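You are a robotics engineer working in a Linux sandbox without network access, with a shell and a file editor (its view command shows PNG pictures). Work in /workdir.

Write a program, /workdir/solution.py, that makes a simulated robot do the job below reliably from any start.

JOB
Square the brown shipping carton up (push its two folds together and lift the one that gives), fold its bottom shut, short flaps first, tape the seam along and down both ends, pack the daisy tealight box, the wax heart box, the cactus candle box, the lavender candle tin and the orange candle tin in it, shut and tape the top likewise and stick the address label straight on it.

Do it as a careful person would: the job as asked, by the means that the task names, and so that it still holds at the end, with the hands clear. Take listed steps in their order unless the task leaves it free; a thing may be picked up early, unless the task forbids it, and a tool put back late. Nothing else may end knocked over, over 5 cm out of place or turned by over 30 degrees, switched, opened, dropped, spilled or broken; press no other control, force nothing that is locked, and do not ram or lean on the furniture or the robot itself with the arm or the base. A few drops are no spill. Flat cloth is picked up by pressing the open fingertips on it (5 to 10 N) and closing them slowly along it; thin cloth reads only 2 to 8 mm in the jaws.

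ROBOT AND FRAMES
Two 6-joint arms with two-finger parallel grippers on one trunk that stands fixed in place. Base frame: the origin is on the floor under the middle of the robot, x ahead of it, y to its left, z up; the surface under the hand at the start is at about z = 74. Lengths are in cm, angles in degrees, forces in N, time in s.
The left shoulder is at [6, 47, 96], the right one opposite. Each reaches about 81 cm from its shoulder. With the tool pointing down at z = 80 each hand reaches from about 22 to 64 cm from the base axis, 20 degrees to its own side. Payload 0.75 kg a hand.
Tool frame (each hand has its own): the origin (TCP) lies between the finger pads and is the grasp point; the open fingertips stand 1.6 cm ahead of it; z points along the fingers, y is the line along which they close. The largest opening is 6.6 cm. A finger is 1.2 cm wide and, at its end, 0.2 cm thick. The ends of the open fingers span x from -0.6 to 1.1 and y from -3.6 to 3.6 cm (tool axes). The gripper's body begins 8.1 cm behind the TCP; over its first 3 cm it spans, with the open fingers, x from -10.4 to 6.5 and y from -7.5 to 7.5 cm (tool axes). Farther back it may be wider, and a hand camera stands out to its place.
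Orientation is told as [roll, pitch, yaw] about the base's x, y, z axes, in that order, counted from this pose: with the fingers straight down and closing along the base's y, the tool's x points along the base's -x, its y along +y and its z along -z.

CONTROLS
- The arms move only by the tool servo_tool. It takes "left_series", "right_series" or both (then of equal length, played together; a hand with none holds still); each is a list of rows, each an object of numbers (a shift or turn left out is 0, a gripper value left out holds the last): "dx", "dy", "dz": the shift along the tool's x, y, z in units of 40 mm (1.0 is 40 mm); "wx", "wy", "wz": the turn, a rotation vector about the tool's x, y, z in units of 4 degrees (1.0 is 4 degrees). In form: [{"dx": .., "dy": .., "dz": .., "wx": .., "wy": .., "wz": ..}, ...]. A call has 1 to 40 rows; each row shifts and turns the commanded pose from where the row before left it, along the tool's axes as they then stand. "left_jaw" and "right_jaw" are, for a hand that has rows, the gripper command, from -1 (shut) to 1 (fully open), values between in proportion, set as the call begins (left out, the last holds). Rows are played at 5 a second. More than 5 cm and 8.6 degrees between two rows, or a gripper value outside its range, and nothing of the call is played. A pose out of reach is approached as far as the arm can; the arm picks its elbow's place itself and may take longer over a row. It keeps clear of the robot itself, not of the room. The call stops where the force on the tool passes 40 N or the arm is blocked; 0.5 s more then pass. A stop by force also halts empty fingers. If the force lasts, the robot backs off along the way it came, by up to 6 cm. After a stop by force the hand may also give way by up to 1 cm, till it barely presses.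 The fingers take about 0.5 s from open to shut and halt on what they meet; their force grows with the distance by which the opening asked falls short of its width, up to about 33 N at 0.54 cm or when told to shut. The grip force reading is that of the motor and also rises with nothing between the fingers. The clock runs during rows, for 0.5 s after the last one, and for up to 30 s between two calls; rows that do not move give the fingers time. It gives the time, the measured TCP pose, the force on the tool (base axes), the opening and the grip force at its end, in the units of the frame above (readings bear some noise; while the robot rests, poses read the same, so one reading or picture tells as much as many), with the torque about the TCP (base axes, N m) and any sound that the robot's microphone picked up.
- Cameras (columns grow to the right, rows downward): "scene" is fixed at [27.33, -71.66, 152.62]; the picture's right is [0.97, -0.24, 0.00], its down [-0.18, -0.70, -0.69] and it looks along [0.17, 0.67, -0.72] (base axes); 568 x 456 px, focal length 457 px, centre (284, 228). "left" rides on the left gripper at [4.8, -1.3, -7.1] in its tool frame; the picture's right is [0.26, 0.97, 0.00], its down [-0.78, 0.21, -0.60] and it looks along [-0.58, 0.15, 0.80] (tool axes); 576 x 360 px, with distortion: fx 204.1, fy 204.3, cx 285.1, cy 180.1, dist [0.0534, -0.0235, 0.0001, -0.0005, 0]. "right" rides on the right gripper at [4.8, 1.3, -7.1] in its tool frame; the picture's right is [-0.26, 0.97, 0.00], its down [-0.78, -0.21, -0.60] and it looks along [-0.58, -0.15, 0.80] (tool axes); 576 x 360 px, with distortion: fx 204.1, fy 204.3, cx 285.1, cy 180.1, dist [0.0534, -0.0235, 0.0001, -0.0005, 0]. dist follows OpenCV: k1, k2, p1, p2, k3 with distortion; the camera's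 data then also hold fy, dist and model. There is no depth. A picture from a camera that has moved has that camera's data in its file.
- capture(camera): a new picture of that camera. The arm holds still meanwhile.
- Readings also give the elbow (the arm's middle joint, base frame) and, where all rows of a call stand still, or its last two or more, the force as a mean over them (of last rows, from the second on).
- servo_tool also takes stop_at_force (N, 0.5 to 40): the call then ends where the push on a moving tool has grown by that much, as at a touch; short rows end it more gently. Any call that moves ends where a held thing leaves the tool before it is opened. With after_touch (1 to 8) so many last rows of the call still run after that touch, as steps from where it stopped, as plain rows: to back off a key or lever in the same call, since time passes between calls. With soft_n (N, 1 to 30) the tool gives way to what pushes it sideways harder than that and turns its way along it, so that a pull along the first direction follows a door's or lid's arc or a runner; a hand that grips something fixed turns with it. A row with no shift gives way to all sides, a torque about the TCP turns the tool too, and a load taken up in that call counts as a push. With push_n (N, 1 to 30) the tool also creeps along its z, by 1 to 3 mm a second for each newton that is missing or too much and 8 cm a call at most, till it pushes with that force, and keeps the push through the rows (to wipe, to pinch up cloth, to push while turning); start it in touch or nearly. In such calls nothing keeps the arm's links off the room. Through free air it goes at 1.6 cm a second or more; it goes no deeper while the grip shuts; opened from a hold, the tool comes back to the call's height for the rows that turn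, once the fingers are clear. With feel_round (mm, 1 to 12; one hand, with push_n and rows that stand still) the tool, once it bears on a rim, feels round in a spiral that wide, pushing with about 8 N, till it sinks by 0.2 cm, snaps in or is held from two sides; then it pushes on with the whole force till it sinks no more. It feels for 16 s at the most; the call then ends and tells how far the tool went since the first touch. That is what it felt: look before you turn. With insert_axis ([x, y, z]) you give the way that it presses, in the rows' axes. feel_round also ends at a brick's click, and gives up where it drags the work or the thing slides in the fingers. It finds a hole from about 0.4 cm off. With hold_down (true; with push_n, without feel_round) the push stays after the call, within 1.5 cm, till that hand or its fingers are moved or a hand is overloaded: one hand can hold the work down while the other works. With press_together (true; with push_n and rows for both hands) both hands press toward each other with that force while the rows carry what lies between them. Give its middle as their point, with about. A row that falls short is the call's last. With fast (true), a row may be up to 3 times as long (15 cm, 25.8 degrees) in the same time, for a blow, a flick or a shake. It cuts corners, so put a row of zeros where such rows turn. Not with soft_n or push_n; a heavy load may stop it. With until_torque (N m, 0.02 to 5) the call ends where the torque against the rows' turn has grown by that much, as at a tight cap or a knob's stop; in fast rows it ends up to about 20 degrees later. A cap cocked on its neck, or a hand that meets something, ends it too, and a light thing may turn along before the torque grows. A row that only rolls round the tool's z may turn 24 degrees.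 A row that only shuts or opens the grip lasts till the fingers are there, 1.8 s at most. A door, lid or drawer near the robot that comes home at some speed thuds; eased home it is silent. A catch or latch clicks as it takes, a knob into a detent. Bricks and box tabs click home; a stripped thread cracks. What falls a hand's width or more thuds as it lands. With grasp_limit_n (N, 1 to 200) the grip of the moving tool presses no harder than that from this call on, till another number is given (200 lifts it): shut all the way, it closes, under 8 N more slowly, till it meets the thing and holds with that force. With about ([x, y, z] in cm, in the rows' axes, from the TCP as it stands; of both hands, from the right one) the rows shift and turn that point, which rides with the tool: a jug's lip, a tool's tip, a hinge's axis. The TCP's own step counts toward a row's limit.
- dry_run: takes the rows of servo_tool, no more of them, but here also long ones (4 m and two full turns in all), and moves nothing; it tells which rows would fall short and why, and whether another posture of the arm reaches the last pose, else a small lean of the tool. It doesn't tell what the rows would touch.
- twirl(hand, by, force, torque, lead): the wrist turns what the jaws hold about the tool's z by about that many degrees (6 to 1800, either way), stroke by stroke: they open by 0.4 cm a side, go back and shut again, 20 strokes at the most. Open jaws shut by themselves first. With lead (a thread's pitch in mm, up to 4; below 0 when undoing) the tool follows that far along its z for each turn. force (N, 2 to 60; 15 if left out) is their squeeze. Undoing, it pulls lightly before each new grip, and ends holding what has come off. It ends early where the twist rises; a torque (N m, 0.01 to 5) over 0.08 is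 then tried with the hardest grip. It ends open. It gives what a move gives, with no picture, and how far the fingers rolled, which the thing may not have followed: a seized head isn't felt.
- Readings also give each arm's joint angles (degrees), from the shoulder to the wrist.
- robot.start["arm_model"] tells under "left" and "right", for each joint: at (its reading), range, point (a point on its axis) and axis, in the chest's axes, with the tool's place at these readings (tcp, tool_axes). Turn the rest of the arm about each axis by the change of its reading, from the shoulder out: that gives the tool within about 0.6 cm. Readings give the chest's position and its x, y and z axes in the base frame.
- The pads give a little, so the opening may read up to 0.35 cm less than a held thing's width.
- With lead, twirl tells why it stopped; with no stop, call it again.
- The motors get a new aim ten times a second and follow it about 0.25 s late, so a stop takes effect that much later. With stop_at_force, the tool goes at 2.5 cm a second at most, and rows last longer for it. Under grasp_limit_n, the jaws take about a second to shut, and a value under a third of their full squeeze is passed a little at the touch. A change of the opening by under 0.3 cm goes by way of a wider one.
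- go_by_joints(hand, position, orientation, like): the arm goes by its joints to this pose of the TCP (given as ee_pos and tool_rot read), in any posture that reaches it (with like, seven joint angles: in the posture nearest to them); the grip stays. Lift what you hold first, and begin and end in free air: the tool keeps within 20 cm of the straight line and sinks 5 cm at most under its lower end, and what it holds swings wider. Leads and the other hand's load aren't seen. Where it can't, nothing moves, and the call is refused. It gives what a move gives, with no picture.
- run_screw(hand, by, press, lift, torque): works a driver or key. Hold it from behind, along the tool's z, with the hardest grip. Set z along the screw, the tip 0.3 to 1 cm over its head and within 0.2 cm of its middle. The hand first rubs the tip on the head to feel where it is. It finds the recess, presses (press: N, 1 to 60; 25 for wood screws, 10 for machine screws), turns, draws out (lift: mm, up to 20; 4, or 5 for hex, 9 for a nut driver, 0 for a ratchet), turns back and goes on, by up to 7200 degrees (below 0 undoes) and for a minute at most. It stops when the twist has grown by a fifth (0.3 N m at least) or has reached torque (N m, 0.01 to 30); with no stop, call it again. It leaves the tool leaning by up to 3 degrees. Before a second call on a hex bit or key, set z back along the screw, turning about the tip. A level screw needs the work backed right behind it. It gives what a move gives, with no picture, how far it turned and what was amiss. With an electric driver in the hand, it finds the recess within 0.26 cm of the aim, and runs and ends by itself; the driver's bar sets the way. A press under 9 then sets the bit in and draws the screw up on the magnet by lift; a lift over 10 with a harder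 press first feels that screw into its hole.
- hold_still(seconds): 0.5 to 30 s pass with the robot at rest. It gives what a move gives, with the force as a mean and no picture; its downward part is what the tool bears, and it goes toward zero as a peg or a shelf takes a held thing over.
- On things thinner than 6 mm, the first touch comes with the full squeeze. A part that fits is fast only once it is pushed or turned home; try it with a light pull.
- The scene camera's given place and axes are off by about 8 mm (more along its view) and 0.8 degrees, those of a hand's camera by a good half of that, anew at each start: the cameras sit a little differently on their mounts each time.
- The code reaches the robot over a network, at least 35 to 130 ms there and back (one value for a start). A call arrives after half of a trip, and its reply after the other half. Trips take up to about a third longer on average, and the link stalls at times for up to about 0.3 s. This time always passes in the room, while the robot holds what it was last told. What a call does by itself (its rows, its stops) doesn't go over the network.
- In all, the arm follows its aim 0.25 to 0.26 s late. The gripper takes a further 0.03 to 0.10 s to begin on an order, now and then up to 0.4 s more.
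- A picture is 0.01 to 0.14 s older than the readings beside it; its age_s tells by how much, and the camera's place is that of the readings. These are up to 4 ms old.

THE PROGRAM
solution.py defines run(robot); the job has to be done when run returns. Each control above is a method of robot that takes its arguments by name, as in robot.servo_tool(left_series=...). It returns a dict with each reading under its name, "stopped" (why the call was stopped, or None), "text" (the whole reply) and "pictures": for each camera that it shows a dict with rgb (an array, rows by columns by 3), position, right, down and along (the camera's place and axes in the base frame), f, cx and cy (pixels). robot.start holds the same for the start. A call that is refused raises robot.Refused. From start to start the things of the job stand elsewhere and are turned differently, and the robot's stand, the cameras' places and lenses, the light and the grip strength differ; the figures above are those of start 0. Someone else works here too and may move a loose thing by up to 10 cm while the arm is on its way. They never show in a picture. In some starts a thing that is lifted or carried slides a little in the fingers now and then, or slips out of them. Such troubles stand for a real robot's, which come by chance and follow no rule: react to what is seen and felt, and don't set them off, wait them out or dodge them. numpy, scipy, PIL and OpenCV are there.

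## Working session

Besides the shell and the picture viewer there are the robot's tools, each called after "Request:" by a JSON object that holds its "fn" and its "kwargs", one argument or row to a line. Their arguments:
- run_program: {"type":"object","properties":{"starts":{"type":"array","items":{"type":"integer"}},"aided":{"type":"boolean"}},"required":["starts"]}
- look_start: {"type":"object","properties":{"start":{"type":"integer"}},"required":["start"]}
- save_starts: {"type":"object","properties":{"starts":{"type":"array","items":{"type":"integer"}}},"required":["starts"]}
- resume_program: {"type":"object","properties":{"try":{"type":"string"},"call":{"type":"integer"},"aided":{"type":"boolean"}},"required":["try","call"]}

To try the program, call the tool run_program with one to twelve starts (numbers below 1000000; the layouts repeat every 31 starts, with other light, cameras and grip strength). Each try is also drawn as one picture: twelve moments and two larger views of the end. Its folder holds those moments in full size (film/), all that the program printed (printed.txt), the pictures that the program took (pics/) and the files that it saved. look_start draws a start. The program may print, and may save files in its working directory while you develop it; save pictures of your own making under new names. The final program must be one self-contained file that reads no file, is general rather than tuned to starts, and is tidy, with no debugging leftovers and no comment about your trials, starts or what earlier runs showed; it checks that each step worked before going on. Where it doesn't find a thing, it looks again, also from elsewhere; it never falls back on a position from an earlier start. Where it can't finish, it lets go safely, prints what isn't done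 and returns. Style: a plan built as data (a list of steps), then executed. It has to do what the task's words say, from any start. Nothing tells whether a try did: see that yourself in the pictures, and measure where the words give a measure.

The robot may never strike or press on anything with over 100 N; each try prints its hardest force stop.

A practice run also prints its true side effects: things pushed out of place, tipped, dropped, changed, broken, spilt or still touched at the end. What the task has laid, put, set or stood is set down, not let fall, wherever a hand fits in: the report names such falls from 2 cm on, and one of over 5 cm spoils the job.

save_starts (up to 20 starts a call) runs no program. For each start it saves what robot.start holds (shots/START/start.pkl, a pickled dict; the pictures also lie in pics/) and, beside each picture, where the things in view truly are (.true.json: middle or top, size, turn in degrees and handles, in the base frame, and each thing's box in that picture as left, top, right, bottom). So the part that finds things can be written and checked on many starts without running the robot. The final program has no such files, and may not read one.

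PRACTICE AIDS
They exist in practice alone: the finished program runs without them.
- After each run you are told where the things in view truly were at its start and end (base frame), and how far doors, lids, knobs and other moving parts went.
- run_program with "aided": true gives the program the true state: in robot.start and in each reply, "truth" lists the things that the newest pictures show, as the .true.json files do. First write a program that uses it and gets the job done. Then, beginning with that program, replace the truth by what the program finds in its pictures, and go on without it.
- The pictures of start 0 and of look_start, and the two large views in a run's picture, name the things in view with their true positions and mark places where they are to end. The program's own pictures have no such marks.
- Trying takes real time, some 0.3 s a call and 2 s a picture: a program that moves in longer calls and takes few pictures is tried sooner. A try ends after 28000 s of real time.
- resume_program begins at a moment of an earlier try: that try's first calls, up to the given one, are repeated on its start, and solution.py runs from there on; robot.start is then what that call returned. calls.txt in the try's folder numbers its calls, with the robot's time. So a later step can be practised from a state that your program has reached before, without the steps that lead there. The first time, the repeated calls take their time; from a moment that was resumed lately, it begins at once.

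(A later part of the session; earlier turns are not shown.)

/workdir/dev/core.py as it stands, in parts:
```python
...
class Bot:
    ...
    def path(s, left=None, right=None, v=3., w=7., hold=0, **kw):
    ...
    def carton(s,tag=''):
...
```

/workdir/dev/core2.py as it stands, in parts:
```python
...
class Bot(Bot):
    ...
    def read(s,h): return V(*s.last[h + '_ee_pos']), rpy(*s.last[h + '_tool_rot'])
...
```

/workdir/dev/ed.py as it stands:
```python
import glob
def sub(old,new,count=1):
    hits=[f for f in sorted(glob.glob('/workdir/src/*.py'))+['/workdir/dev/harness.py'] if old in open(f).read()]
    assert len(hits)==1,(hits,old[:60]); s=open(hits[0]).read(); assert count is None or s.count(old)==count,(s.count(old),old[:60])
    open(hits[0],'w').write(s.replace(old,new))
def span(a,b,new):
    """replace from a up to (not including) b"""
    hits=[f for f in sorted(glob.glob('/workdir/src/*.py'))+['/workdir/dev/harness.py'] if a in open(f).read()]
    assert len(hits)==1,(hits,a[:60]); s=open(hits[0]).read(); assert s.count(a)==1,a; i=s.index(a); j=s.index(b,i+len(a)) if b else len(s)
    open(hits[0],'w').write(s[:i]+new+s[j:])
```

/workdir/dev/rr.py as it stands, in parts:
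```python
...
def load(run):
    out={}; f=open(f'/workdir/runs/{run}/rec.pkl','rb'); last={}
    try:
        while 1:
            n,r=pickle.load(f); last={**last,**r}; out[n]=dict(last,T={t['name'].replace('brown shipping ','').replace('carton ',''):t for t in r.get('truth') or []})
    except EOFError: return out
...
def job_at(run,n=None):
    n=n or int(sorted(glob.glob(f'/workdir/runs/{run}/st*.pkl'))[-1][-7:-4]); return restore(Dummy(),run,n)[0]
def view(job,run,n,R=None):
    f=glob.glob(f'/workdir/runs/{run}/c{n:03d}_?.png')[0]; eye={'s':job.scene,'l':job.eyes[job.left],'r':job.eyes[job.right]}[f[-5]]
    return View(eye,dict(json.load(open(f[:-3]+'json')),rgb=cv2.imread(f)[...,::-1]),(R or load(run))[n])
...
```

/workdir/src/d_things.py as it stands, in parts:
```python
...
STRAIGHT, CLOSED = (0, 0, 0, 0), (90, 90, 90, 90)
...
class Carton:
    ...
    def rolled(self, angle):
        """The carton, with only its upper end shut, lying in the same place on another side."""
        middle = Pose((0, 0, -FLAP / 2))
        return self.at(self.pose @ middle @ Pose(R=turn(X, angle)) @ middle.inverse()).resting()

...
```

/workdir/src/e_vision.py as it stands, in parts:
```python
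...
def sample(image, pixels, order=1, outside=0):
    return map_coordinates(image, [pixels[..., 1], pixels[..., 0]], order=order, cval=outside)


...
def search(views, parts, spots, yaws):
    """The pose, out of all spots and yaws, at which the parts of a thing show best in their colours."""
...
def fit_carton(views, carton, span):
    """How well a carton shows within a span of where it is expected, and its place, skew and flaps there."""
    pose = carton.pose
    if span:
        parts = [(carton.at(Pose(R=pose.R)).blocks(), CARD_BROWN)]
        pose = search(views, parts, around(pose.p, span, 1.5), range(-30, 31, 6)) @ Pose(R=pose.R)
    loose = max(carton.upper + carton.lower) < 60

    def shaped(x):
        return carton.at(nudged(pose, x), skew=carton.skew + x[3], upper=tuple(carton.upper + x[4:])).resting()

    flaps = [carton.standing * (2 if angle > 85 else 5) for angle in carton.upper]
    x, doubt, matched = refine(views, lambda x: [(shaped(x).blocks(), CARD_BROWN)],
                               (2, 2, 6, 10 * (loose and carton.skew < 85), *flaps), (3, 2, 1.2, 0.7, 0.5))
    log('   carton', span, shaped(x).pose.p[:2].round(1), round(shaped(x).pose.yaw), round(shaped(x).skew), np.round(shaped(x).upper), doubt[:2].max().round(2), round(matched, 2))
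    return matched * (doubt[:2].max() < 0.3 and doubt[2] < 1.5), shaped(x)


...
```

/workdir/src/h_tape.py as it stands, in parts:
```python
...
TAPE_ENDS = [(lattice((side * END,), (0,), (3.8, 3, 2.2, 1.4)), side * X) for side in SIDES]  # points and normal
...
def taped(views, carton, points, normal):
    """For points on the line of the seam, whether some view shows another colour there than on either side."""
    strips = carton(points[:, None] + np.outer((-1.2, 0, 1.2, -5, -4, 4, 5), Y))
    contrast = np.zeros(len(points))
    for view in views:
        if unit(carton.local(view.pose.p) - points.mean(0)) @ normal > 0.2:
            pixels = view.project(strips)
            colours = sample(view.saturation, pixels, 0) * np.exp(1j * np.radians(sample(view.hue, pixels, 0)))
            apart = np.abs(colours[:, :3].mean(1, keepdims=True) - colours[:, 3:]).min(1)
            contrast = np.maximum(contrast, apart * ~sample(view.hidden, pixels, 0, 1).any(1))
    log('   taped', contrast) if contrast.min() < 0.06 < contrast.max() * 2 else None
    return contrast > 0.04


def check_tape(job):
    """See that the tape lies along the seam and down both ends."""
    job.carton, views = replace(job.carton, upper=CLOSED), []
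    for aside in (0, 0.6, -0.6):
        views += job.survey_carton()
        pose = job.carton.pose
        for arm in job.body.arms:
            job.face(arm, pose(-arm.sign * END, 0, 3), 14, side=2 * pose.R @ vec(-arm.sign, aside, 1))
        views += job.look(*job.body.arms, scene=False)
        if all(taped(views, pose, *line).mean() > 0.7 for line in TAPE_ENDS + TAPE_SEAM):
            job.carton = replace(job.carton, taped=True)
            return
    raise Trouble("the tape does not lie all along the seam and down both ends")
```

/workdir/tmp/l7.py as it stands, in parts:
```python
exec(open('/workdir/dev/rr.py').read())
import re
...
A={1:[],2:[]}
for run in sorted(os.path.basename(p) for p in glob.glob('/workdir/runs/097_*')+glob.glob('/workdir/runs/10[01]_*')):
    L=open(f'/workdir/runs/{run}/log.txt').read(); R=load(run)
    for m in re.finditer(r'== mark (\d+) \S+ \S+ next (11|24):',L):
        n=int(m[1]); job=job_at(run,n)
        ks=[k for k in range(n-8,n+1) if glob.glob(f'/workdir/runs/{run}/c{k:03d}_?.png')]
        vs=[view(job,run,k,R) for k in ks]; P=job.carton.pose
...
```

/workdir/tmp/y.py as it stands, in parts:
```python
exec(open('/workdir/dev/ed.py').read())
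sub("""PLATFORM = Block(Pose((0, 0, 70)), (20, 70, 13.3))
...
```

```bash
cd /workdir && cat > tmp/e1.py <<'E'
exec(open('/workdir/dev/ed.py').read())
sub("np.exp(1j * np.radians(sample(view.hue, pixels, 0)))","np.exp(2j * np.radians(sample(view.hue, pixels, 0)))")
sub("job.carton = replace(job.carton, taped=True)","job.carton = replace(job.carton, upper=CLOSED, taped=True)")
sub("flaps = [carton.standing * (2 if angle > 85 else 5) for angle in carton.upper]","flaps = [(carton.standing and not carton.taped) * (2 if angle > 85 else 5) for angle in carton.upper]")
E
python3 tmp/e1.py; cat > tmp/l8.py <<'E'
exec(open('/workdir/dev/rr.py').read())
import re
log=lambda *a:None
out=[]
for run in sorted(os.path.basename(p) for p in glob.glob('/workdir/runs/097_*')+glob.glob('/workdir/runs/10[01]_*')):
    L=open(f'/workdir/runs/{run}/log.txt').read(); R=load(run)
    m=re.search(r'== mark (\d+) \S+ \S+ next 11:',L)
    if not m: continue
    n=int(m[1]); job=job_at(run,n)
    ks=[k for k in range(n+1,n+9) if glob.glob(f'/workdir/runs/{run}/c{k:03d}_?.png')][:3]
    vs=[view(job,run,k,R) for k in ks]; c=replace(job.carton,upper=CLOSED); mt,c=fit_carton(vs,c,0)
    shapes = [fit_carton(vs, c.rolled(angle), 0)[1] for angle in (0, 90, 180, 270)]
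    out.append(f"{run[-3:]} {mt:.2f} "+''.join(str(int(4*max(taped(vs, s.pose, *line).mean() for line in TAPE_ENDS))) for s in shapes))
print(' | '.join(out))
E
python3 tmp/l8.py; sed -n 126,265p src/g_carton.py; sed -n 330,364p src/g_carton.py; sed -n 418,433p src/g_carton.py
```

```text
127 0.86 4000 | 128 0.85 4000 | 129 0.86 4001 | 130 0.80 4000 | 131 0.89 4000 | 132 0.74 4001 | 133 0.85 4000 | 134 0.86 4000 | 135 0.78 4000 | 136 0.83 4000 | 137 0.84 4100 | 138 0.85 4000 | 143 0.88 4000 | 153 0.77 4100 | 155 0.89 4000 | 156 0.84 4000 | 157 0.82 4000 | 158 0.82 4100 | 159 0.81 4000 | 160 0.80 4000 | 161 0.75 4000 | 173 0.89 4000 | 176 0.83 4000 | 154 0.83 4010 | 158 0.81 4000 | 162 0.71 4000 | 163 0.83 4000 | 164 0.85 4110 | 165 0.80 4000 | 166 0.82 4000 | 167 0.80 4000 | 168 0.87 4000 | 169 0.88 4000 | 170 0.83 4000 | 176 0.85 4000


def square_up(job):
    """Push the two folds together and lift the right one; then fold on past square, so that the creases take a set."""
    if job.carton.standing or abs(job.carton.skew) < 15:
        return
    body, work = job.body, Squaring(job, job.carton, job.obstacles(job.carton))
    first, hands = work.first, work.hands
    log('   ease', round(work.ease, 2))
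    for arm, opening in ((job.left, 0), (job.right, WIDE)):
        body.travel(arm, hands(first, -2, 5)[arm], job.obstacles(), opening)
    job.confirm_carton()
    if job.carton.flat:
        job.carton = work.opened(36)[0]
        if not any(work.buckle(body) for _ in range(3)):
            raise Trouble("the carton has stayed flat")
        first = 40
    else:
        body.together(hands(first, -2, 0.3), work.pressing(first, 0, -2), speed=3.5)
    body.together(*(hands(angle, 1.6) for angle in np.linspace(first, OVERFOLD, 22)), dwell=8)
    dbg(job, 'over')
    body.together(*(hands(angle, 1) for angle in np.linspace(OVERFOLD, 90, 10)),
                  hands(84, -1, 0.5, 1), hands(84, -2, 5, 2))
    job.carton = work.opened(84)[0]
    job.survey_carton()
    if abs(job.carton.skew) > 22:
        raise Trouble("the carton has not stayed open")


def place_for(job, y, yaw):
    """A pose for the carton within reach of both hands, far enough from the table's edge."""
    farther = max(job.edge - 31, 0)
    return level(40 + farther, y, TABLE, yaw - 0.7 * farther)


def way_of(carton, goal, roll, hold, clutter):
    """The carton, squared, at the key moments of being lifted, rolled about its x, carried and set down at a goal."""
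    start = replace(carton, skew=0.0).resting()
    swing = wrap(goal.yaw - start.pose.yaw)
    end = start.at(Pose(goal.p, turn(Z, swing) @ start.pose.R @ turn(X, roll))).resting()
    aloft = []
    for share in np.linspace(0, 1, 3 + abs(roll) // 18):
        advance = min(share * (1 + abs(roll) // 180), 1)
        spot = start.pose(hold) + advance * (end.pose(hold) - start.pose(hold))
        axes = turn(Z, swing * advance) @ start.pose.R @ turn(X, roll * share)
        for gap in (2.5, 4.5, 6.5, 9) if roll else (0.3,):
            key = start.at(Pose(spot - axes @ hold, axes)).resting(gap)
            if gap_to(clutter, marks_on(key.blocks()), 0) > 1:
                break
        aloft.append(key)
    heights = vec(*(key.pose(hold)[2] for key in aloft))
    arch = np.minimum(np.maximum.accumulate(heights), np.maximum.accumulate(heights[::-1])[::-1])
    return [carton, *(key.at(key.pose.shifted(rise * Z)) for key, rise in zip(aloft, arch - heights)), end]


class WallHold:
    """How a hand bears on its end wall while the carton is carried. Fingers that lean far over would slip."""

    def __init__(self, arm, way, hold, clutter, opening, options):
        self.arm, self.hold, self.opening = arm, hold, opening
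        keys = (way[0], *way, way[-1])
        self.poses = [key.pose for key in keys]
        self.standoff, stages = 1.8 + 3 * abs(sin(way[0].skew)), []
        for index, key in enumerate(keys):
            point, normal = self.spot(index)
            attitudes = options(key.pose.R)
            lean = np.degrees(np.arccos(np.minimum(-attitudes[..., 2] @ normal, 1)))
            obstacles, cost = clutter + replace(key, skew=0.0).blocks(), (np.maximum(lean - 20, 0) / 10) ** 2
            stages.append(Stage(touching(point, normal, attitudes), attitudes, obstacles, cost))
        self.attitudes, ease = choose_attitudes(arm, stages, opening)
        squareness = min(arm.sign * axes[:, 2] @ pose.R[:, 0] for axes, pose in zip(self.attitudes, self.poses))
        self.merit = min(ease, 1.1) + 5 * squareness
        self.e = round(float(ease), 1), round(float(np.degrees(np.arccos(squareness))))  # dev

    def spot(self, index):
        """Where the fingertips are at a moment of the way, and the wall's normal. They begin and end clear of it."""
        pose, gap = self.poses[index], self.standoff * (index in (0, len(self.poses) - 1))
        return pose(self.hold - self.arm.sign * (END + gap) * X), -self.arm.sign * pose.R[:, 0]

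    def waypoint(self, index, force=0.0):
        return touch(*self.spot(index), self.attitudes[index], force)


def carry(job, goal, rolls=(0,), hold=vec(0, 0, 1.5), force=7.0):
    """Carry the carton between the hands to a goal, rolling it on the way by the handiest of the given angles.

    The open right hand steers one end wall with both fingertips; the shut left one is the pivot at the other.
    """
    body, left, right, clutter = job.body, job.left, job.right, job.obstacles(job.carton)
    options = []
    for way in (way_of(job.carton, goal, roll, hold, clutter) for roll in rolls):
        for line in turn(X, (0, -20, 20, 180, 160, 200))[..., 1]:
            leaning = turn(line, np.arange(-40, 41, 5)) @ axes_along(X, line)
            options.append((way, WallHold(right, way, hold, clutter, WIDE, lambda axes: axes @ leaning)))
    way, steering = max(options, key=lambda option: option[1].merit)
    pivot = WallHold(left, way, hold, clutter, SHUT, lambda axes: ATTITUDES[ATTITUDES[..., 2] @ axes[:, 0] < -cos(42)])
    log('   carry', goal.p[:2], [o[1].e for o in options], steering.e, pivot.e)

    def hands(index, push=0.0):
        return {grip.arm: grip.waypoint(index, push) for grip in (steering, pivot)}

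    def spread():
        return (body.lag(left) - body.lag(right)) @ unit(left.pose.p - right.pose.p)

    for grip in (steering, pivot):
        body.travel(grip.arm, grip.waypoint(0).pose, job.obstacles(), grip.opening)
    job.confirm_carton()
    body.together(hands(1), hands(1, force), speed=2.5)
    dbg(job, 'held')
    holding = spread()
    for part in np.array_split(np.arange(2, len(way) + 1), len(way) // 4):
        body.together(*(hands(index, force) for index in part), speed=7)
        log('   spread', round(spread() - holding, 2)) if abs(spread() - holding) > 0.4 else None
        if spread() < holding - 0.9:
            raise Trouble("the carton has slipped from between the hands")
    job.carton = way[-1]
    dbg(job, 'down')
    body.together(hands(len(way)), hands(len(way) + 1), speed=2.5)


def bring_to(job, place):
    """See that the carton stands square at its place, and push it there if it does not."""
    goal = place_for(job, *place)
    for attempt in range(4):
        job.survey_carton()
        if not job.carton.standing:
            raise Trouble("the carton has fallen on its side")
        if (np.linalg.norm((job.carton.pose.p - goal.p)[:2]) < 1.3 and abs(job.carton.pose.yaw - goal.yaw) < 3
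                and abs(job.carton.skew) < 7 + 4 * attempt):
            return
        carry(job, goal, force=7.0 if job.goods[0] in job.wanted else 10.0)
    raise Trouble("the carton does not stay in its place")


def stand_bottom_up(job):
    if not job.carton.standing:
        carry(job, place_for(job, *WORKING_PLACE), (90,), vec(0, 0, 0))
    bring_to(job, WORKING_PLACE)



    def carton_at(self, angle):
        moved = [flap for flap, _ in self.hands.values()]
        carton = self.job.carton
        return replace(carton, upper=tuple(angle if i in moved else carton.upper[i] for i in range(4)))

    def spot(self, flap, angle, gap=0.0):
        """Where a hand pushes on a flap, and the normal there. A flap that hangs outward is raised by its edge."""
        frame = self.carton_at(angle).flap(flap)
        if self.way > 0 > angle:
            frame = frame @ Pose((0, 0, FLAP), turn(Y, angle)) @ Pose((0, 0, -FLAP))
        radius = np.interp(self.way * angle, self.way * self.angles, self.radii)
        point = frame(self.way * (CARD / 2 + gap), 0, radius) + self.along * self.job.carton.pose.R[:, 0]
        return point, self.way * frame.R[:, 0]

    def waypoint(self, arm, angle, force=0.0):
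        axes = attitude_at(self.way * angle, self.way * self.keys, [pose.R for pose in self.poses[arm][1:]])
        return touch(*self.spot(self.hands[arm][0], angle), axes, force)

    def reached(self, arm):
        """The angle to which a hand has pushed its flap."""
        hinge = self.carton_at(0).flap(self.hands[arm][0])
        x, _, z = hinge.local(self.job.body.tool(arm)(lattice((-0.35, 0.85), (0,), (FINGERTIP,)))).T
        return self.way * (self.way * atan2(-x, z) + atan2(CARD / 2, np.hypot(x, z))).max()

    def approach(self):
        for arm, (_, opening) in self.hands.items():
            self.job.body.travel(arm, self.poses[arm][0], self.job.obstacles(), opening)
        self.job.confirm_carton()

    def push(self, angles, force=0.0, **options):
        paths = {arm: [self.waypoint(arm, angle, force) for angle in angles] for arm in self.hands}
        self.job.body.stroke(paths, **options)




def open_wide(job):
    """Bend the long top flaps outward, to make room for the hand."""
    course = [(angle, 6.2) for angle in (0, -30, -60, -90)]
    pair = FlapPair(job, {job.left: (3, SHUT), job.right: (2, SHUT)}, course, along=3, standoff=1.4)
    pair.approach()
    pair.push(np.linspace(0, -90, 10), dwell=4)
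    dbg(job, 'splayed')
    job.body.together({arm: arm.pose.shifted(9 * Z - 2 * arm.pose.R[:, 2]) for arm in job.body.arms})
    job.carton = pair.carton_at(-52)
    bring_to(job, PACKING_PLACE)
    if max(job.carton.upper[2:]) > -35:
        raise Trouble("the long flaps have sprung back up")
```

```bash
cd /workdir && dev/b TRIES=3 && python3 -c "import ast;ast.parse(open('solution.py').read())"; df -h /workdir | tail -1
```

```text
/dev/vda        252G   23G   59G  29% /
```

Request:
{"fn": "run_program", "kwargs": {
  "starts": [171,172,174,175,177,178,179,180,181,182,183,184],
  "aided": true
}}

```text
start 171: the program ran to its end; ended at 1311 s after 631 calls; force stops 0; side effects: none; picture: runs/102_start171/film.png
truly, at the start (base frame, cm): brown shipping carton middle [43.1, -10.6, 74.2], turned -102.0 degrees; daisy tealight box middle [43.9, 22.5, 75.2], turned -90.0 degrees; brown shipping carton inside top [38.8, -9.7, 82.8], turned -102.0 degrees; wax heart box middle [33.4, 26.7, 75.3], turned 156.0 degrees; cactus candle box middle [30.9, 10.1, 76.0], turned 18.0 degrees; lavender candle tin middle [41.1, 10.5, 75.9], turned -111.0 degrees; orange candle tin middle [56.0, 25.2, 75.9], turned -103.0 degrees; address label middle [59.6, 12.0, 81.5], turned -98.0 degrees; brown shipping carton front bottom flap middle [33.9, -8.7, 74.2], turned to 0.0 degrees (shut 90.0, open 0.0); brown shipping carton left bottom flap middle [35.1, -5.3, 74.9], turned to 0.0 degrees (shut 90.0, open 0.0); brown shipping carton left wall middle [43.9, -7.2, 74.9], turned to 2.0 degrees (shut 90.0, open 0.0); brown shipping carton back bottom flap middle [30.4, -25.3, 75.2], turned to 0.0 degrees (shut 90.0, open 0.0); brown shipping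 carton back wall middle [39.6, -27.2, 75.2], turned to 178.0 degrees (shut 90.0, open 0.0); brown shipping carton left top flap middle [52.7, -9.0, 74.9], turned to 0.0 degrees (shut 90.0, open 0.0); brown shipping carton front top flap middle [52.3, -12.5, 74.2], turned to 0.0 degrees (shut 90.0, open 0.0); brown shipping carton back top flap middle [48.8, -29.2, 75.2], turned to 0.0 degrees (shut 90.0, open 0.0)
truly, at the end (base frame, cm): brown shipping carton middle [47.2, -10.5, 79.2], turned -48.0 degrees; address label middle [36.5, -17.7, 84.5], turned -138.0 degrees; brown shipping carton right top flap middle [46.1, -22.2, 83.9], turned to 90.0 degrees (shut 90.0, open 0.0); brown shipping carton back top flap middle [37.6, -19.3, 84.3], turned to 90.2 degrees (shut 90.0, open 0.0); red tape gun middle [52.1, -52.6, 76.9], turned 14.0 degrees; brown shipping carton back wall middle [34.4, -22.2, 79.2], turned to 90.3 degrees (shut 90.0, open 0.0); brown shipping carton right wall middle [49.0, -25.4, 79.2], turned to 89.7 degrees (shut 90.0, open 0.0); brown shipping carton front top flap middle [44.0, -13.4, 84.3], turned to 90.2 degrees (shut 90.0, open 0.0); brown shipping carton left top flap middle [35.5, -10.5, 83.9], turned to 90.0 degrees (shut 90.0, open 0.0)
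truly, parts that move: brown shipping carton front bottom flap turns from 90 (shut) to 0 (open) degrees: 0 at the start, -0.1 to 90.4 on the way, 90 at the end; brown shipping carton left bottom flap turns from 90 (shut) to 0 (open) degrees: 0 at the start, 0 to 146.4 on the way, 89.7 at the end; brown shipping carton left wall turns from 90 (shut) to 0 (open) degrees: 2 at the start, 2 to 135 on the way, 89.7 at the end; brown shipping carton back bottom flap turns from 90 (shut) to 0 (open) degrees: 0 at the start, -0.4 to 90.4 on the way, 90 at the end; brown shipping carton back wall turns from 90 (shut) to 0 (open) degrees: 178 at the start, 45 to 178 on the way, 90.3 at the end; brown shipping carton left top flap turns from 90 (shut) to 0 (open) degrees: 0 at the start, 0 to 141.5 on the way, 90 at the end; brown shipping carton front top flap turns from 90 (shut) to 0 (open) degrees: 0 at the start, -84.2 to 90.3 on the way, 90.2 at the end; brown shipping carton back top flap turns from 90 (shut) to 0 (open) degrees: 0 at the start, -91 to 90.3 on the way, 90.2 at the end

start 172: the program ran to its end; ended at 1424 s after 690 calls; force stops 0; side effects: none; picture: runs/102_start172/film.png
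truly, at the start (base frame, cm): brown shipping carton middle [50.0, -16.7, 74.2], turned -97.0 degrees; daisy tealight box middle [43.5, 16.8, 75.2], turned -81.0 degrees; brown shipping carton inside top [45.5, -16.2, 82.8], turned -97.0 degrees; wax heart box middle [33.4, 17.0, 75.3], turned 102.0 degrees; cactus candle box middle [39.7, 3.8, 76.0], turned -49.0 degrees; lavender candle tin middle [49.4, 2.4, 75.9], turned -31.0 degrees; orange candle tin middle [59.5, 19.1, 75.9], turned 134.0 degrees; address label middle [59.9, 7.6, 81.5], turned -90.0 degrees; brown shipping carton left bottom flap middle [41.5, -12.2, 74.9], turned to 0.0 degrees (shut 90.0, open 0.0); brown shipping carton front bottom flap middle [40.7, -15.6, 74.2], turned to 0.0 degrees (shut 90.0, open 0.0); brown shipping carton left wall middle [50.4, -13.3, 74.9], turned to 2.0 degrees (shut 90.0, open 0.0); brown shipping carton back bottom flap middle [38.7, -32.5, 75.2], turned to 0.0 degrees (shut 90.0, open 0.0); brown shipping carton back wall middle [48.0, -33.6, 75.2], turned to 178.0 degrees (shut 90.0, open 0.0); label feeder middle [62.5, 7.6, 77.7], turned -90.0 degrees; brown shipping carton left top flap middle [59.3, -14.3, 74.9], turned to 0.0 degrees (shut 90.0, open 0.0); brown shipping carton front top flap middle [59.3, -17.8, 74.2], turned to 0.0 degrees (shut 90.0, open 0.0)
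truly, at the end (base frame, cm): brown shipping carton middle [46.4, -11.9, 79.2], turned -49.0 degrees; address label middle [36.1, -18.8, 84.5], turned -138.0 degrees; brown shipping carton back top flap middle [36.7, -20.5, 84.3], turned to 90.2 degrees (shut 90.0, open 0.0); brown shipping carton left top flap middle [34.7, -11.7, 83.9], turned to 89.9 degrees (shut 90.0, open 0.0); brown shipping carton back wall middle [33.4, -23.4, 79.2], turned to 90.2 degrees (shut 90.0, open 0.0); brown shipping carton left wall middle [31.9, -8.5, 79.2], turned to 89.8 degrees (shut 90.0, open 0.0); brown shipping carton front top flap middle [43.2, -14.7, 84.3], turned to 90.2 degrees (shut 90.0, open 0.0); brown shipping carton right top flap middle [45.1, -23.5, 83.9], turned to 89.9 degrees (shut 90.0, open 0.0)
truly, parts that move: brown shipping carton left bottom flap turns from 90 (shut) to 0 (open) degrees: 0 at the start, 0 to 146.8 on the way, 89.7 at the end; brown shipping carton front bottom flap turns from 90 (shut) to 0 (open) degrees: 0 at the start, 0 to 90.3 on the way, 90 at the end; brown shipping carton left wall turns from 90 (shut) to 0 (open) degrees: 2 at the start, 2 to 135 on the way, 89.8 at the end; brown shipping carton back bottom flap turns from 90 (shut) to 0 (open) degrees: 0 at the start, 0 to 90.3 on the way, 90 at the end; brown shipping carton back wall turns from 90 (shut) to 0 (open) degrees: 178 at the start, 45 to 178 on the way, 90.2 at the end; brown shipping carton left top flap turns from 90 (shut) to 0 (open) degrees: 0 at the start, 0 to 141.4 on the way, 89.9 at the end; brown shipping carton front top flap turns from 90 (shut) to 0 (open) degrees: 0 at the start, -83.1 to 90.3 on the way, 90.2 at the end; brown shipping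 carton back top flap turns from 90 (shut) to 0 (open) degrees: 0 at the start, -90.9 to 90.3 on the way, 90.2 at the end

start 174: the program ran to its end; ended at 1444 s after 730 calls; force stops 0; side effects: none; picture: runs/102_start174/film.png
truly, at the start (base frame, cm): brown shipping carton middle [44.5, -8.2, 74.2], turned -85.0 degrees; daisy tealight box middle [43.9, 28.3, 75.2], turned -94.0 degrees; brown shipping carton inside top [40.1, -8.6, 82.8], turned -85.0 degrees; wax heart box middle [34.9, 22.8, 75.3], turned -31.0 degrees; cactus candle box middle [38.5, 12.0, 76.0], turned 35.0 degrees; lavender candle tin middle [50.1, 14.0, 75.9], turned 69.0 degrees; orange candle tin middle [52.2, 28.8, 75.9], turned -87.0 degrees; address label middle [61.6, 16.9, 81.5], turned -94.0 degrees; brown shipping carton left bottom flap middle [35.3, -5.4, 74.9], turned to 0.0 degrees (shut 90.0, open 0.0); brown shipping carton front bottom flap middle [35.1, -9.0, 74.2], turned to 0.0 degrees (shut 90.0, open 0.0); brown shipping carton left wall middle [44.2, -4.7, 74.9], turned to 2.0 degrees (shut 90.0, open 0.0); brown shipping carton back bottom flap middle [36.5, -25.9, 75.2], turned to 0.0 degrees (shut 90.0, open 0.0); brown shipping carton back wall middle [45.9, -25.2, 75.2], turned to 178.0 degrees (shut 90.0, open 0.0); brown shipping carton right bottom flap middle [37.2, -29.4, 74.5], turned to -0.0 degrees (shut 90.0, open 0.0); brown shipping carton left top flap middle [53.2, -4.0, 74.9], turned to 0.0 degrees (shut 90.0, open 0.0); brown shipping carton front top flap middle [53.9, -7.5, 74.2], turned to 0.0 degrees (shut 90.0, open 0.0)
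truly, at the end (base frame, cm): brown shipping carton middle [47.2, -12.0, 79.2], turned -50.0 degrees; address label middle [36.3, -19.0, 84.5], turned -139.0 degrees; brown shipping carton back top flap middle [37.3, -20.4, 84.3], turned to 90.3 degrees (shut 90.0, open 0.0); brown shipping carton left top flap middle [35.5, -11.6, 83.9], turned to 90.0 degrees (shut 90.0, open 0.0); brown shipping carton back wall middle [34.0, -23.2, 79.2], turned to 90.1 degrees (shut 90.0, open 0.0); brown shipping carton right top flap middle [45.7, -23.6, 83.9], turned to 90.0 degrees (shut 90.0, open 0.0); brown shipping carton front top flap middle [43.9, -14.8, 84.3], turned to 90.2 degrees (shut 90.0, open 0.0); brown shipping carton left wall middle [32.6, -8.3, 79.2], turned to 89.9 degrees (shut 90.0, open 0.0); brown shipping carton right wall middle [48.5, -26.9, 79.2], turned to 89.9 degrees (shut 90.0, open 0.0)
truly, parts that move: brown shipping carton left bottom flap turns from 90 (shut) to 0 (open) degrees: 0 at the start, 0 to 150.3 on the way, 89.7 at the end; brown shipping carton front bottom flap turns from 90 (shut) to 0 (open) degrees: 0 at the start, 0 to 90.4 on the way, 90 at the end; brown shipping carton left wall turns from 90 (shut) to 0 (open) degrees: 2 at the start, 2 to 135 on the way, 89.9 at the end; brown shipping carton back bottom flap turns from 90 (shut) to 0 (open) degrees: 0 at the start, 0 to 90.4 on the way, 90 at the end; brown shipping carton back wall turns from 90 (shut) to 0 (open) degrees: 178 at the start, 45 to 178 on the way, 90.1 at the end; brown shipping carton right bottom flap turns from 90 (shut) to 0 (open) degrees: -0 at the start, -0 to 153.6 on the way, 89.8 at the end; brown shipping carton left top flap turns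 from 90 (shut) to 0 (open) degrees: 0 at the start, 0 to 141.2 on the way, 90 at the end; brown shipping carton front top flap turns from 90 (shut) to 0 (open) degrees: 0 at the start, -84.1 to 90.3 on the way, 90.2 at the end

start 175: the program ran to its end; ended at 1422 s after 690 calls; force stops 0; side effects: none; picture: runs/102_start175/film.png
truly, at the start (base frame, cm): brown shipping carton middle [37.3, -20.1, 74.2], turned -65.0 degrees; daisy tealight box middle [39.7, 14.1, 75.2], turned -81.0 degrees; brown shipping carton inside top [33.2, -22.0, 82.8], turned -65.0 degrees; wax heart box middle [29.7, 13.4, 75.3], turned 89.0 degrees; cactus candle box middle [31.8, 1.3, 76.0], turned 94.0 degrees; lavender candle tin middle [45.3, 2.0, 75.9], turned 132.0 degrees; orange candle tin middle [48.6, 14.5, 75.9], turned -14.0 degrees; address label middle [60.1, 4.8, 81.5], turned -126.0 degrees; brown shipping carton back wall middle [44.4, -35.5, 75.2], turned to 178.0 degrees (shut 90.0, open 0.0); brown shipping carton left wall middle [35.8, -16.9, 74.9], turned to 2.0 degrees (shut 90.0, open 0.0); brown shipping carton front bottom flap middle [28.7, -24.1, 74.2], turned to 0.0 degrees (shut 90.0, open 0.0); brown shipping carton back bottom flap middle [35.9, -39.5, 75.2], turned to 0.0 degrees (shut 90.0, open 0.0); brown shipping carton front top flap middle [45.8, -16.2, 74.2], turned to 0.0 degrees (shut 90.0, open 0.0); brown shipping carton left bottom flap middle [27.6, -20.7, 74.9], turned to 0.0 degrees (shut 90.0, open 0.0); brown shipping carton back top flap middle [52.9, -31.6, 75.2], turned to 0.0 degrees (shut 90.0, open 0.0); brown shipping carton left top flap middle [43.9, -13.2, 74.9], turned to 0.0 degrees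 (shut 90.0, open 0.0)
truly, at the end (base frame, cm): brown shipping carton middle [46.3, -11.3, 79.2], turned -49.0 degrees; address label middle [36.0, -18.6, 84.5], turned -139.0 degrees; red tape gun middle [47.9, -55.2, 76.9], turned 3.0 degrees; brown shipping carton right top flap middle [45.0, -23.0, 83.9], turned to 89.9 degrees (shut 90.0, open 0.0); brown shipping carton back top flap middle [36.6, -20.0, 84.3], turned to 90.2 degrees (shut 90.0, open 0.0); brown shipping carton back wall middle [33.4, -22.9, 79.2], turned to 90.6 degrees (shut 90.0, open 0.0); brown shipping carton right wall middle [47.9, -26.2, 79.2], turned to 89.4 degrees (shut 90.0, open 0.0); brown shipping carton front top flap middle [43.1, -14.1, 84.3], turned to 90.2 degrees (shut 90.0, open 0.0); brown shipping carton left top flap middle [34.7, -11.1, 83.9], turned to 89.9 degrees (shut 90.0, open 0.0)
truly, parts that move: brown shipping carton back wall turns from 90 (shut) to 0 (open) degrees: 178 at the start, 45 to 178 on the way, 90.6 at the end; brown shipping carton left wall turns from 90 (shut) to 0 (open) degrees: 2 at the start, 2 to 135 on the way, 89.4 at the end; brown shipping carton front bottom flap turns from 90 (shut) to 0 (open) degrees: 0 at the start, 0 to 90.4 on the way, 90 at the end; brown shipping carton back bottom flap turns from 90 (shut) to 0 (open) degrees: 0 at the start, 0 to 90.4 on the way, 90 at the end; brown shipping carton front top flap turns from 90 (shut) to 0 (open) degrees: 0 at the start, -87 to 90.3 on the way, 90.2 at the end; brown shipping carton left bottom flap turns from 90 (shut) to 0 (open) degrees: 0 at the start, 0 to 151.6 on the way, 89.7 at the end; brown shipping carton back top flap turns from 90 (shut) to 0 (open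) degrees: 0 at the start, -88.5 to 90.3 on the way, 90.2 at the end; brown shipping carton left top flap turns from 90 (shut) to 0 (open) degrees: 0 at the start, 0 to 141.4 on the way, 89.9 at the end

start 177: the program ran to its end; ended at 1340 s after 669 calls; force stops 0; side effects: none; picture: runs/102_start177/film.png
truly, at the start (base frame, cm): brown shipping carton middle [42.4, -0.6, 74.2], turned -91.0 degrees; daisy tealight box middle [42.5, 29.7, 75.2], turned -119.0 degrees; brown shipping carton inside top [37.9, -0.5, 82.8], turned -91.0 degrees; wax heart box middle [32.7, 27.5, 75.3], turned 169.0 degrees; cactus candle box middle [35.4, 17.6, 76.0], turned 12.0 degrees; lavender candle tin middle [44.1, 18.1, 75.9], turned 27.0 degrees; orange candle tin middle [60.9, 29.1, 75.9], turned 97.0 degrees; address label middle [57.5, 16.8, 81.5], turned -94.0 degrees; brown shipping carton left bottom flap middle [33.5, 3.1, 74.9], turned to 0.0 degrees (shut 90.0, open 0.0); brown shipping carton front bottom flap middle [33.0, -0.4, 74.2], turned to 0.0 degrees (shut 90.0, open 0.0); brown shipping carton left wall middle [42.5, 2.9, 74.9], turned to 2.0 degrees (shut 90.0, open 0.0); brown shipping carton back bottom flap middle [32.7, -17.4, 75.2], turned to 0.0 degrees (shut 90.0, open 0.0); brown shipping carton back wall middle [42.1, -17.6, 75.2], turned to 178.0 degrees (shut 90.0, open 0.0); brown shipping carton left top flap middle [51.5, 2.8, 74.9], turned to 0.0 degrees (shut 90.0, open 0.0); brown shipping carton right bottom flap middle [33.0, -20.9, 74.5], turned to -0.0 degrees (shut 90.0, open 0.0); brown shipping carton front top flap middle [51.8, -0.7, 74.2], turned to 0.0 degrees (shut 90.0, open 0.0)
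truly, at the end (base frame, cm): brown shipping carton middle [47.2, -11.4, 79.2], turned -49.0 degrees; address label middle [36.4, -18.4, 84.5], turned -138.0 degrees; brown shipping carton back top flap middle [37.5, -20.1, 84.3], turned to 90.2 degrees (shut 90.0, open 0.0); brown shipping carton left top flap middle [35.5, -11.2, 83.9], turned to 90.0 degrees (shut 90.0, open 0.0); brown shipping carton back wall middle [34.2, -22.9, 79.2], turned to 90.3 degrees (shut 90.0, open 0.0); brown shipping carton front top flap middle [44.0, -14.2, 84.3], turned to 90.2 degrees (shut 90.0, open 0.0); brown shipping carton left wall middle [32.6, -8.0, 79.2], turned to 89.7 degrees (shut 90.0, open 0.0); brown shipping carton right top flap middle [45.9, -23.0, 83.9], turned to 90.0 degrees (shut 90.0, open 0.0); brown shipping carton right wall middle [48.8, -26.3, 79.2], turned to 89.7 degrees (shut 90.0, open 0.0)
truly, parts that move: brown shipping carton left bottom flap turns from 90 (shut) to 0 (open) degrees: 0 at the start, 0 to 149.2 on the way, 89.7 at the end; brown shipping carton front bottom flap turns from 90 (shut) to 0 (open) degrees: 0 at the start, 0 to 90.4 on the way, 90 at the end; brown shipping carton left wall turns from 90 (shut) to 0 (open) degrees: 2 at the start, 2 to 135 on the way, 89.7 at the end; brown shipping carton back bottom flap turns from 90 (shut) to 0 (open) degrees: 0 at the start, 0 to 90.4 on the way, 90 at the end; brown shipping carton back wall turns from 90 (shut) to 0 (open) degrees: 178 at the start, 45 to 178 on the way, 90.3 at the end; brown shipping carton left top flap turns from 90 (shut) to 0 (open) degrees: 0 at the start, 0 to 141.6 on the way, 90 at the end; brown shipping carton right bottom flap turns from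 90 (shut) to 0 (open) degrees: -0 at the start, -0 to 155.9 on the way, 89.8 at the end; brown shipping carton front top flap turns from 90 (shut) to 0 (open) degrees: 0 at the start, -84.7 to 90.3 on the way, 90.2 at the end

start 178: the program ran to its end; ended at 1475 s after 753 calls; force stops 0; side effects: none; picture: runs/102_start178/film.png
truly, at the start (base frame, cm): brown shipping carton middle [33.6, -15.9, 74.2], turned -75.0 degrees; daisy tealight box middle [36.7, 13.6, 75.2], turned 92.0 degrees; brown shipping carton inside top [29.3, -17.1, 82.8], turned -75.0 degrees; wax heart box middle [29.1, 18.8, 75.3], turned -86.0 degrees; cactus candle box middle [30.8, 4.2, 76.0], turned 165.0 degrees; lavender candle tin middle [39.9, 4.4, 75.9], turned 172.0 degrees; orange candle tin middle [51.8, 20.1, 75.9], turned 46.0 degrees; address label middle [49.1, 7.5, 81.5], turned -90.0 degrees; label feeder middle [51.7, 7.5, 77.7], turned -90.0 degrees; brown shipping carton left wall middle [32.7, -12.6, 74.9], turned to 2.0 degrees (shut 90.0, open 0.0); brown shipping carton back wall middle [38.1, -32.3, 75.2], turned to 178.0 degrees (shut 90.0, open 0.0); brown shipping carton front top flap middle [42.7, -13.5, 74.2], turned to 0.0 degrees (shut 90.0, open 0.0); brown shipping carton left top flap middle [41.4, -10.2, 74.9], turned to 0.0 degrees (shut 90.0, open 0.0); brown shipping carton back top flap middle [47.2, -29.8, 75.2], turned to 0.0 degrees (shut 90.0, open 0.0); brown shipping carton front bottom flap middle [24.6, -18.4, 74.2], turned to 0.0 degrees (shut 90.0, open 0.0); brown shipping carton left bottom flap middle [24.0, -14.9, 74.9], turned to 0.0 degrees (shut 90.0, open 0.0)
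truly, at the end (base frame, cm): brown shipping carton middle [46.4, -10.0, 79.2], turned -48.0 degrees; address label middle [35.6, -17.2, 84.5], turned -138.0 degrees; red tape gun middle [43.3, -54.1, 76.9], turned -2.0 degrees; brown shipping carton right top flap middle [45.3, -21.7, 83.9], turned to 90.0 degrees (shut 90.0, open 0.0); brown shipping carton back top flap middle [36.8, -18.8, 84.3], turned to 90.3 degrees (shut 90.0, open 0.0); brown shipping carton back wall middle [33.6, -21.7, 79.2], turned to 90.2 degrees (shut 90.0, open 0.0); brown shipping carton right wall middle [48.1, -24.9, 79.2], turned to 89.8 degrees (shut 90.0, open 0.0); brown shipping carton front top flap middle [43.2, -12.9, 84.3], turned to 90.2 degrees (shut 90.0, open 0.0); brown shipping carton left top flap middle [34.7, -10.0, 83.9], turned to 90.0 degrees (shut 90.0, open 0.0)
truly, parts that move: brown shipping carton left wall turns from 90 (shut) to 0 (open) degrees: 2 at the start, 2 to 135 on the way, 89.8 at the end; brown shipping carton back wall turns from 90 (shut) to 0 (open) degrees: 178 at the start, 45 to 178 on the way, 90.2 at the end; brown shipping carton front top flap turns from 90 (shut) to 0 (open) degrees: 0 at the start, -84.5 to 90.3 on the way, 90.2 at the end; brown shipping carton left top flap turns from 90 (shut) to 0 (open) degrees: 0 at the start, 0 to 141.5 on the way, 90 at the end; brown shipping carton back top flap turns from 90 (shut) to 0 (open) degrees: 0 at the start, -91.5 to 90.3 on the way, 90.3 at the end; brown shipping carton front bottom flap turns from 90 (shut) to 0 (open) degrees: 0 at the start, -1.4 to 90.3 on the way, 90 at the end; brown shipping carton left bottom flap turns from 90 (shut) to 0 (open) degrees: 0 at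 the start, 0 to 147.3 on the way, 89.7 at the end; brown shipping carton back bottom flap turns from 90 (shut) to 0 (open) degrees: 0 at the start, -1.5 to 90.4 on the way, 90 at the end

start 179: the program ran to its end; ended at 1350 s after 677 calls; force stops 0; side effects: none; picture: runs/102_start179/film.png
truly, at the start (base frame, cm): brown shipping carton middle [44.4, -6.2, 74.2], turned -89.0 degrees; daisy tealight box middle [50.2, 31.0, 75.2], turned -7.0 degrees; brown shipping carton inside top [39.9, -6.3, 82.8], turned -89.0 degrees; wax heart box middle [37.9, 27.2, 75.3], turned -48.0 degrees; cactus candle box middle [34.7, 13.4, 76.0], turned 159.0 degrees; lavender candle tin middle [43.2, 12.8, 75.9], turned 151.0 degrees; orange candle tin middle [72.4, 30.1, 75.9], turned -179.0 degrees; address label middle [60.8, 16.5, 81.5], turned -77.0 degrees; brown shipping carton left bottom flap middle [35.3, -2.8, 74.9], turned to 0.0 degrees (shut 90.0, open 0.0); brown shipping carton front bottom flap middle [35.0, -6.3, 74.2], turned to 0.0 degrees (shut 90.0, open 0.0); brown shipping carton left wall middle [44.3, -2.7, 74.9], turned to 2.0 degrees (shut 90.0, open 0.0); brown shipping carton back bottom flap middle [35.2, -23.3, 75.2], turned to 0.0 degrees (shut 90.0, open 0.0); brown shipping carton left top flap middle [53.3, -2.6, 74.9], turned to 0.0 degrees (shut 90.0, open 0.0); brown shipping carton right bottom flap middle [35.6, -26.8, 74.5], turned to -0.0 degrees (shut 90.0, open 0.0); brown shipping carton back wall middle [44.5, -23.2, 75.2], turned to 178.0 degrees (shut 90.0, open 0.0); brown shipping carton front top flap middle [53.8, -6.1, 74.2], turned to 0.0 degrees (shut 90.0, open 0.0)
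truly, at the end (base frame, cm): brown shipping carton middle [46.8, -11.0, 79.2], turned -49.0 degrees; address label middle [35.9, -18.0, 84.5], turned -139.0 degrees; brown shipping carton back top flap middle [37.0, -19.6, 84.3], turned to 90.3 degrees (shut 90.0, open 0.0); brown shipping carton right top flap middle [45.4, -22.7, 83.9], turned to 90.0 degrees (shut 90.0, open 0.0); brown shipping carton left top flap middle [35.1, -10.8, 83.9], turned to 90.0 degrees (shut 90.0, open 0.0); brown shipping carton back wall middle [33.7, -22.4, 79.2], turned to 90.2 degrees (shut 90.0, open 0.0); brown shipping carton front top flap middle [43.6, -13.9, 84.3], turned to 90.2 degrees (shut 90.0, open 0.0); brown shipping carton right wall middle [48.3, -25.9, 79.2], turned to 89.8 degrees (shut 90.0, open 0.0); brown shipping carton left wall middle [32.3, -7.5, 79.2], turned to 89.8 degrees (shut 90.0, open 0.0)
truly, parts that move: brown shipping carton left bottom flap turns from 90 (shut) to 0 (open) degrees: 0 at the start, 0 to 147.6 on the way, 89.7 at the end; brown shipping carton front bottom flap turns from 90 (shut) to 0 (open) degrees: 0 at the start, 0 to 90.5 on the way, 90 at the end; brown shipping carton left wall turns from 90 (shut) to 0 (open) degrees: 2 at the start, 2 to 135 on the way, 89.8 at the end; brown shipping carton back bottom flap turns from 90 (shut) to 0 (open) degrees: 0 at the start, 0 to 90.4 on the way, 90 at the end; brown shipping carton left top flap turns from 90 (shut) to 0 (open) degrees: 0 at the start, 0 to 141.3 on the way, 90 at the end; brown shipping carton right bottom flap turns from 90 (shut) to 0 (open) degrees: -0 at the start, -0 to 154.4 on the way, 89.8 at the end; brown shipping carton back wall turns from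 90 (shut) to 0 (open) degrees: 178 at the start, 45 to 178 on the way, 90.2 at the end; brown shipping carton front top flap turns from 90 (shut) to 0 (open) degrees: 0 at the start, -85.4 to 90.3 on the way, 90.2 at the end

start 180: the program ran to its end; ended at 1413 s after 718 calls; force stops 0; side effects: none; picture: runs/102_start180/film.png
truly, at the start (base frame, cm): brown shipping carton middle [39.3, -13.8, 74.2], turned -90.0 degrees; daisy tealight box middle [44.6, 23.4, 75.2], turned -91.0 degrees; brown shipping carton inside top [34.8, -13.8, 82.8], turned -90.0 degrees; wax heart box middle [36.4, 25.7, 75.3], turned 75.0 degrees; cactus candle box middle [32.4, 14.3, 76.0], turned -109.0 degrees; lavender candle tin middle [43.3, 10.6, 75.9], turned 161.0 degrees; orange candle tin middle [57.3, 26.3, 75.9], turned 52.0 degrees; address label middle [57.0, 12.8, 81.5], turned -96.0 degrees; brown shipping carton left bottom flap middle [30.3, -10.2, 74.9], turned to 0.0 degrees (shut 90.0, open 0.0); brown shipping carton left wall middle [39.3, -10.3, 74.9], turned to 2.0 degrees (shut 90.0, open 0.0); brown shipping carton front bottom flap middle [29.9, -13.8, 74.2], turned to 0.0 degrees (shut 90.0, open 0.0); brown shipping carton left top flap middle [48.3, -10.3, 74.9], turned to 0.0 degrees (shut 90.0, open 0.0); brown shipping carton front top flap middle [48.7, -13.8, 74.2], turned to 0.0 degrees (shut 90.0, open 0.0); brown shipping carton back bottom flap middle [29.9, -30.7, 75.2], turned to 0.0 degrees (shut 90.0, open 0.0); brown shipping carton back wall middle [39.3, -30.8, 75.2], turned to 178.0 degrees (shut 90.0, open 0.0); brown shipping carton back top flap middle [48.7, -30.8, 75.2], turned to 0.0 degrees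 (shut 90.0, open 0.0)
truly, at the end (base frame, cm): brown shipping carton middle [46.5, -11.5, 79.2], turned -50.0 degrees; address label middle [35.8, -18.4, 84.5], turned -140.0 degrees; brown shipping carton right top flap middle [45.0, -23.2, 83.9], turned to 89.9 degrees (shut 90.0, open 0.0); brown shipping carton back top flap middle [36.6, -20.0, 84.3], turned to 90.2 degrees (shut 90.0, open 0.0); brown shipping carton right wall middle [47.8, -26.4, 79.2], turned to 89.5 degrees (shut 90.0, open 0.0); red tape gun middle [53.6, -54.5, 76.9], turned -24.0 degrees; brown shipping carton back wall middle [33.4, -22.8, 79.2], turned to 90.5 degrees (shut 90.0, open 0.0); brown shipping carton front top flap middle [43.2, -14.3, 84.3], turned to 90.2 degrees (shut 90.0, open 0.0); brown shipping carton left wall middle [32.1, -7.8, 79.2], turned to 89.5 degrees (shut 90.0, open 0.0); brown shipping carton left top flap middle [34.9, -11.1, 83.9], turned to 89.9 degrees (shut 90.0, open 0.0)
truly, parts that move: brown shipping carton left bottom flap turns from 90 (shut) to 0 (open) degrees: 0 at the start, 0 to 151 on the way, 89.7 at the end; brown shipping carton left wall turns from 90 (shut) to 0 (open) degrees: 2 at the start, 2 to 135 on the way, 89.5 at the end; brown shipping carton front bottom flap turns from 90 (shut) to 0 (open) degrees: 0 at the start, -1.5 to 90.4 on the way, 90 at the end; brown shipping carton left top flap turns from 90 (shut) to 0 (open) degrees: 0 at the start, 0 to 141.4 on the way, 89.9 at the end; brown shipping carton front top flap turns from 90 (shut) to 0 (open) degrees: 0 at the start, -86 to 90.3 on the way, 90.2 at the end; brown shipping carton back bottom flap turns from 90 (shut) to 0 (open) degrees: 0 at the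 start, -1.5 to 90.3 on the way, 90 at the end; brown shipping carton back wall turns from 90 (shut) to 0 (open) degrees: 178 at the start, 45 to 178 on the way, 90.5 at the end; brown shipping carton back top flap turns from 90 (shut) to 0 (open) degrees: 0 at the start, -90.2 to 90.3 on the way, 90.2 at the end

start 181: the program ran to its end; ended at 1497 s after 701 calls; force stops 0; side effects: none; picture: runs/102_start181/film.png
truly, at the start (base frame, cm): brown shipping carton middle [45.7, -14.0, 74.2], turned -100.0 degrees; daisy tealight box middle [47.9, 16.5, 75.2], turned -94.0 degrees; brown shipping carton inside top [41.3, -13.2, 82.8], turned -100.0 degrees; wax heart box middle [41.2, 17.6, 75.3], turned -89.0 degrees; cactus candle box middle [34.3, 6.5, 76.0], turned -172.0 degrees; lavender candle tin middle [48.4, 5.9, 75.9], turned -105.0 degrees; orange candle tin middle [65.4, 18.9, 75.9], turned 158.0 degrees; address label middle [61.9, 5.8, 81.5], turned -101.0 degrees; brown shipping carton left bottom flap middle [37.4, -8.9, 74.9], turned to 0.0 degrees (shut 90.0, open 0.0); brown shipping carton front bottom flap middle [36.4, -12.3, 74.2], turned to 0.0 degrees (shut 90.0, open 0.0); brown shipping carton left wall middle [46.3, -10.5, 74.9], turned to 2.0 degrees (shut 90.0, open 0.0); brown shipping carton back bottom flap middle [33.5, -29.1, 75.2], turned to 0.0 degrees (shut 90.0, open 0.0); brown shipping carton back wall middle [42.7, -30.7, 75.2], turned to 178.0 degrees (shut 90.0, open 0.0); brown shipping carton right bottom flap middle [33.2, -32.6, 74.5], turned to -0.0 degrees (shut 90.0, open 0.0); brown shipping carton left top flap middle [55.2, -12.1, 74.9], turned to 0.0 degrees (shut 90.0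, open 0.0); brown shipping carton front top flap middle [54.9, -15.6, 74.2], turned to 0.0 degrees (shut 90.0, open 0.0)
truly, at the end (base frame, cm): brown shipping carton middle [45.9, -11.5, 79.2], turned -48.0 degrees; address label middle [35.1, -18.4, 84.5], turned -138.0 degrees; brown shipping carton back top flap middle [36.1, -20.2, 84.3], turned to 90.2 degrees (shut 90.0, open 0.0); brown shipping carton left top flap middle [34.1, -11.4, 83.9], turned to 90.0 degrees (shut 90.0, open 0.0); brown shipping carton back wall middle [32.9, -23.1, 79.2], turned to 90.1 degrees (shut 90.0, open 0.0); brown shipping carton front top flap middle [42.6, -14.4, 84.3], turned to 90.2 degrees (shut 90.0, open 0.0); brown shipping carton left wall middle [31.3, -8.2, 79.2], turned to 89.9 degrees (shut 90.0, open 0.0); brown shipping carton right top flap middle [44.6, -23.2, 83.9], turned to 90.0 degrees (shut 90.0, open 0.0); brown shipping carton right wall middle [47.5, -26.4, 79.2], turned to 89.9 degrees (shut 90.0, open 0.0)
truly, parts that move: brown shipping carton left bottom flap turns from 90 (shut) to 0 (open) degrees: 0 at the start, 0 to 151.1 on the way, 89.8 at the end; brown shipping carton front bottom flap turns from 90 (shut) to 0 (open) degrees: 0 at the start, 0 to 90.5 on the way, 90 at the end; brown shipping carton left wall turns from 90 (shut) to 0 (open) degrees: 2 at the start, 2 to 135 on the way, 89.9 at the end; brown shipping carton back bottom flap turns from 90 (shut) to 0 (open) degrees: 0 at the start, 0 to 90.5 on the way, 90 at the end; brown shipping carton back wall turns from 90 (shut) to 0 (open) degrees: 178 at the start, 45 to 178 on the way, 90.1 at the end; brown shipping carton right bottom flap turns from 90 (shut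) to 0 (open) degrees: -0 at the start, -0 to 153.9 on the way, 89.8 at the end; brown shipping carton left top flap turns from 90 (shut) to 0 (open) degrees: 0 at the start, 0 to 141.6 on the way, 90 at the end; brown shipping carton front top flap turns from 90 (shut) to 0 (open) degrees: 0 at the start, -86.1 to 90.3 on the way, 90.2 at the end

start 182: the program ran to its end; ended at 1347 s after 670 calls; force stops 0; side effects: none; picture: runs/102_start182/film.png
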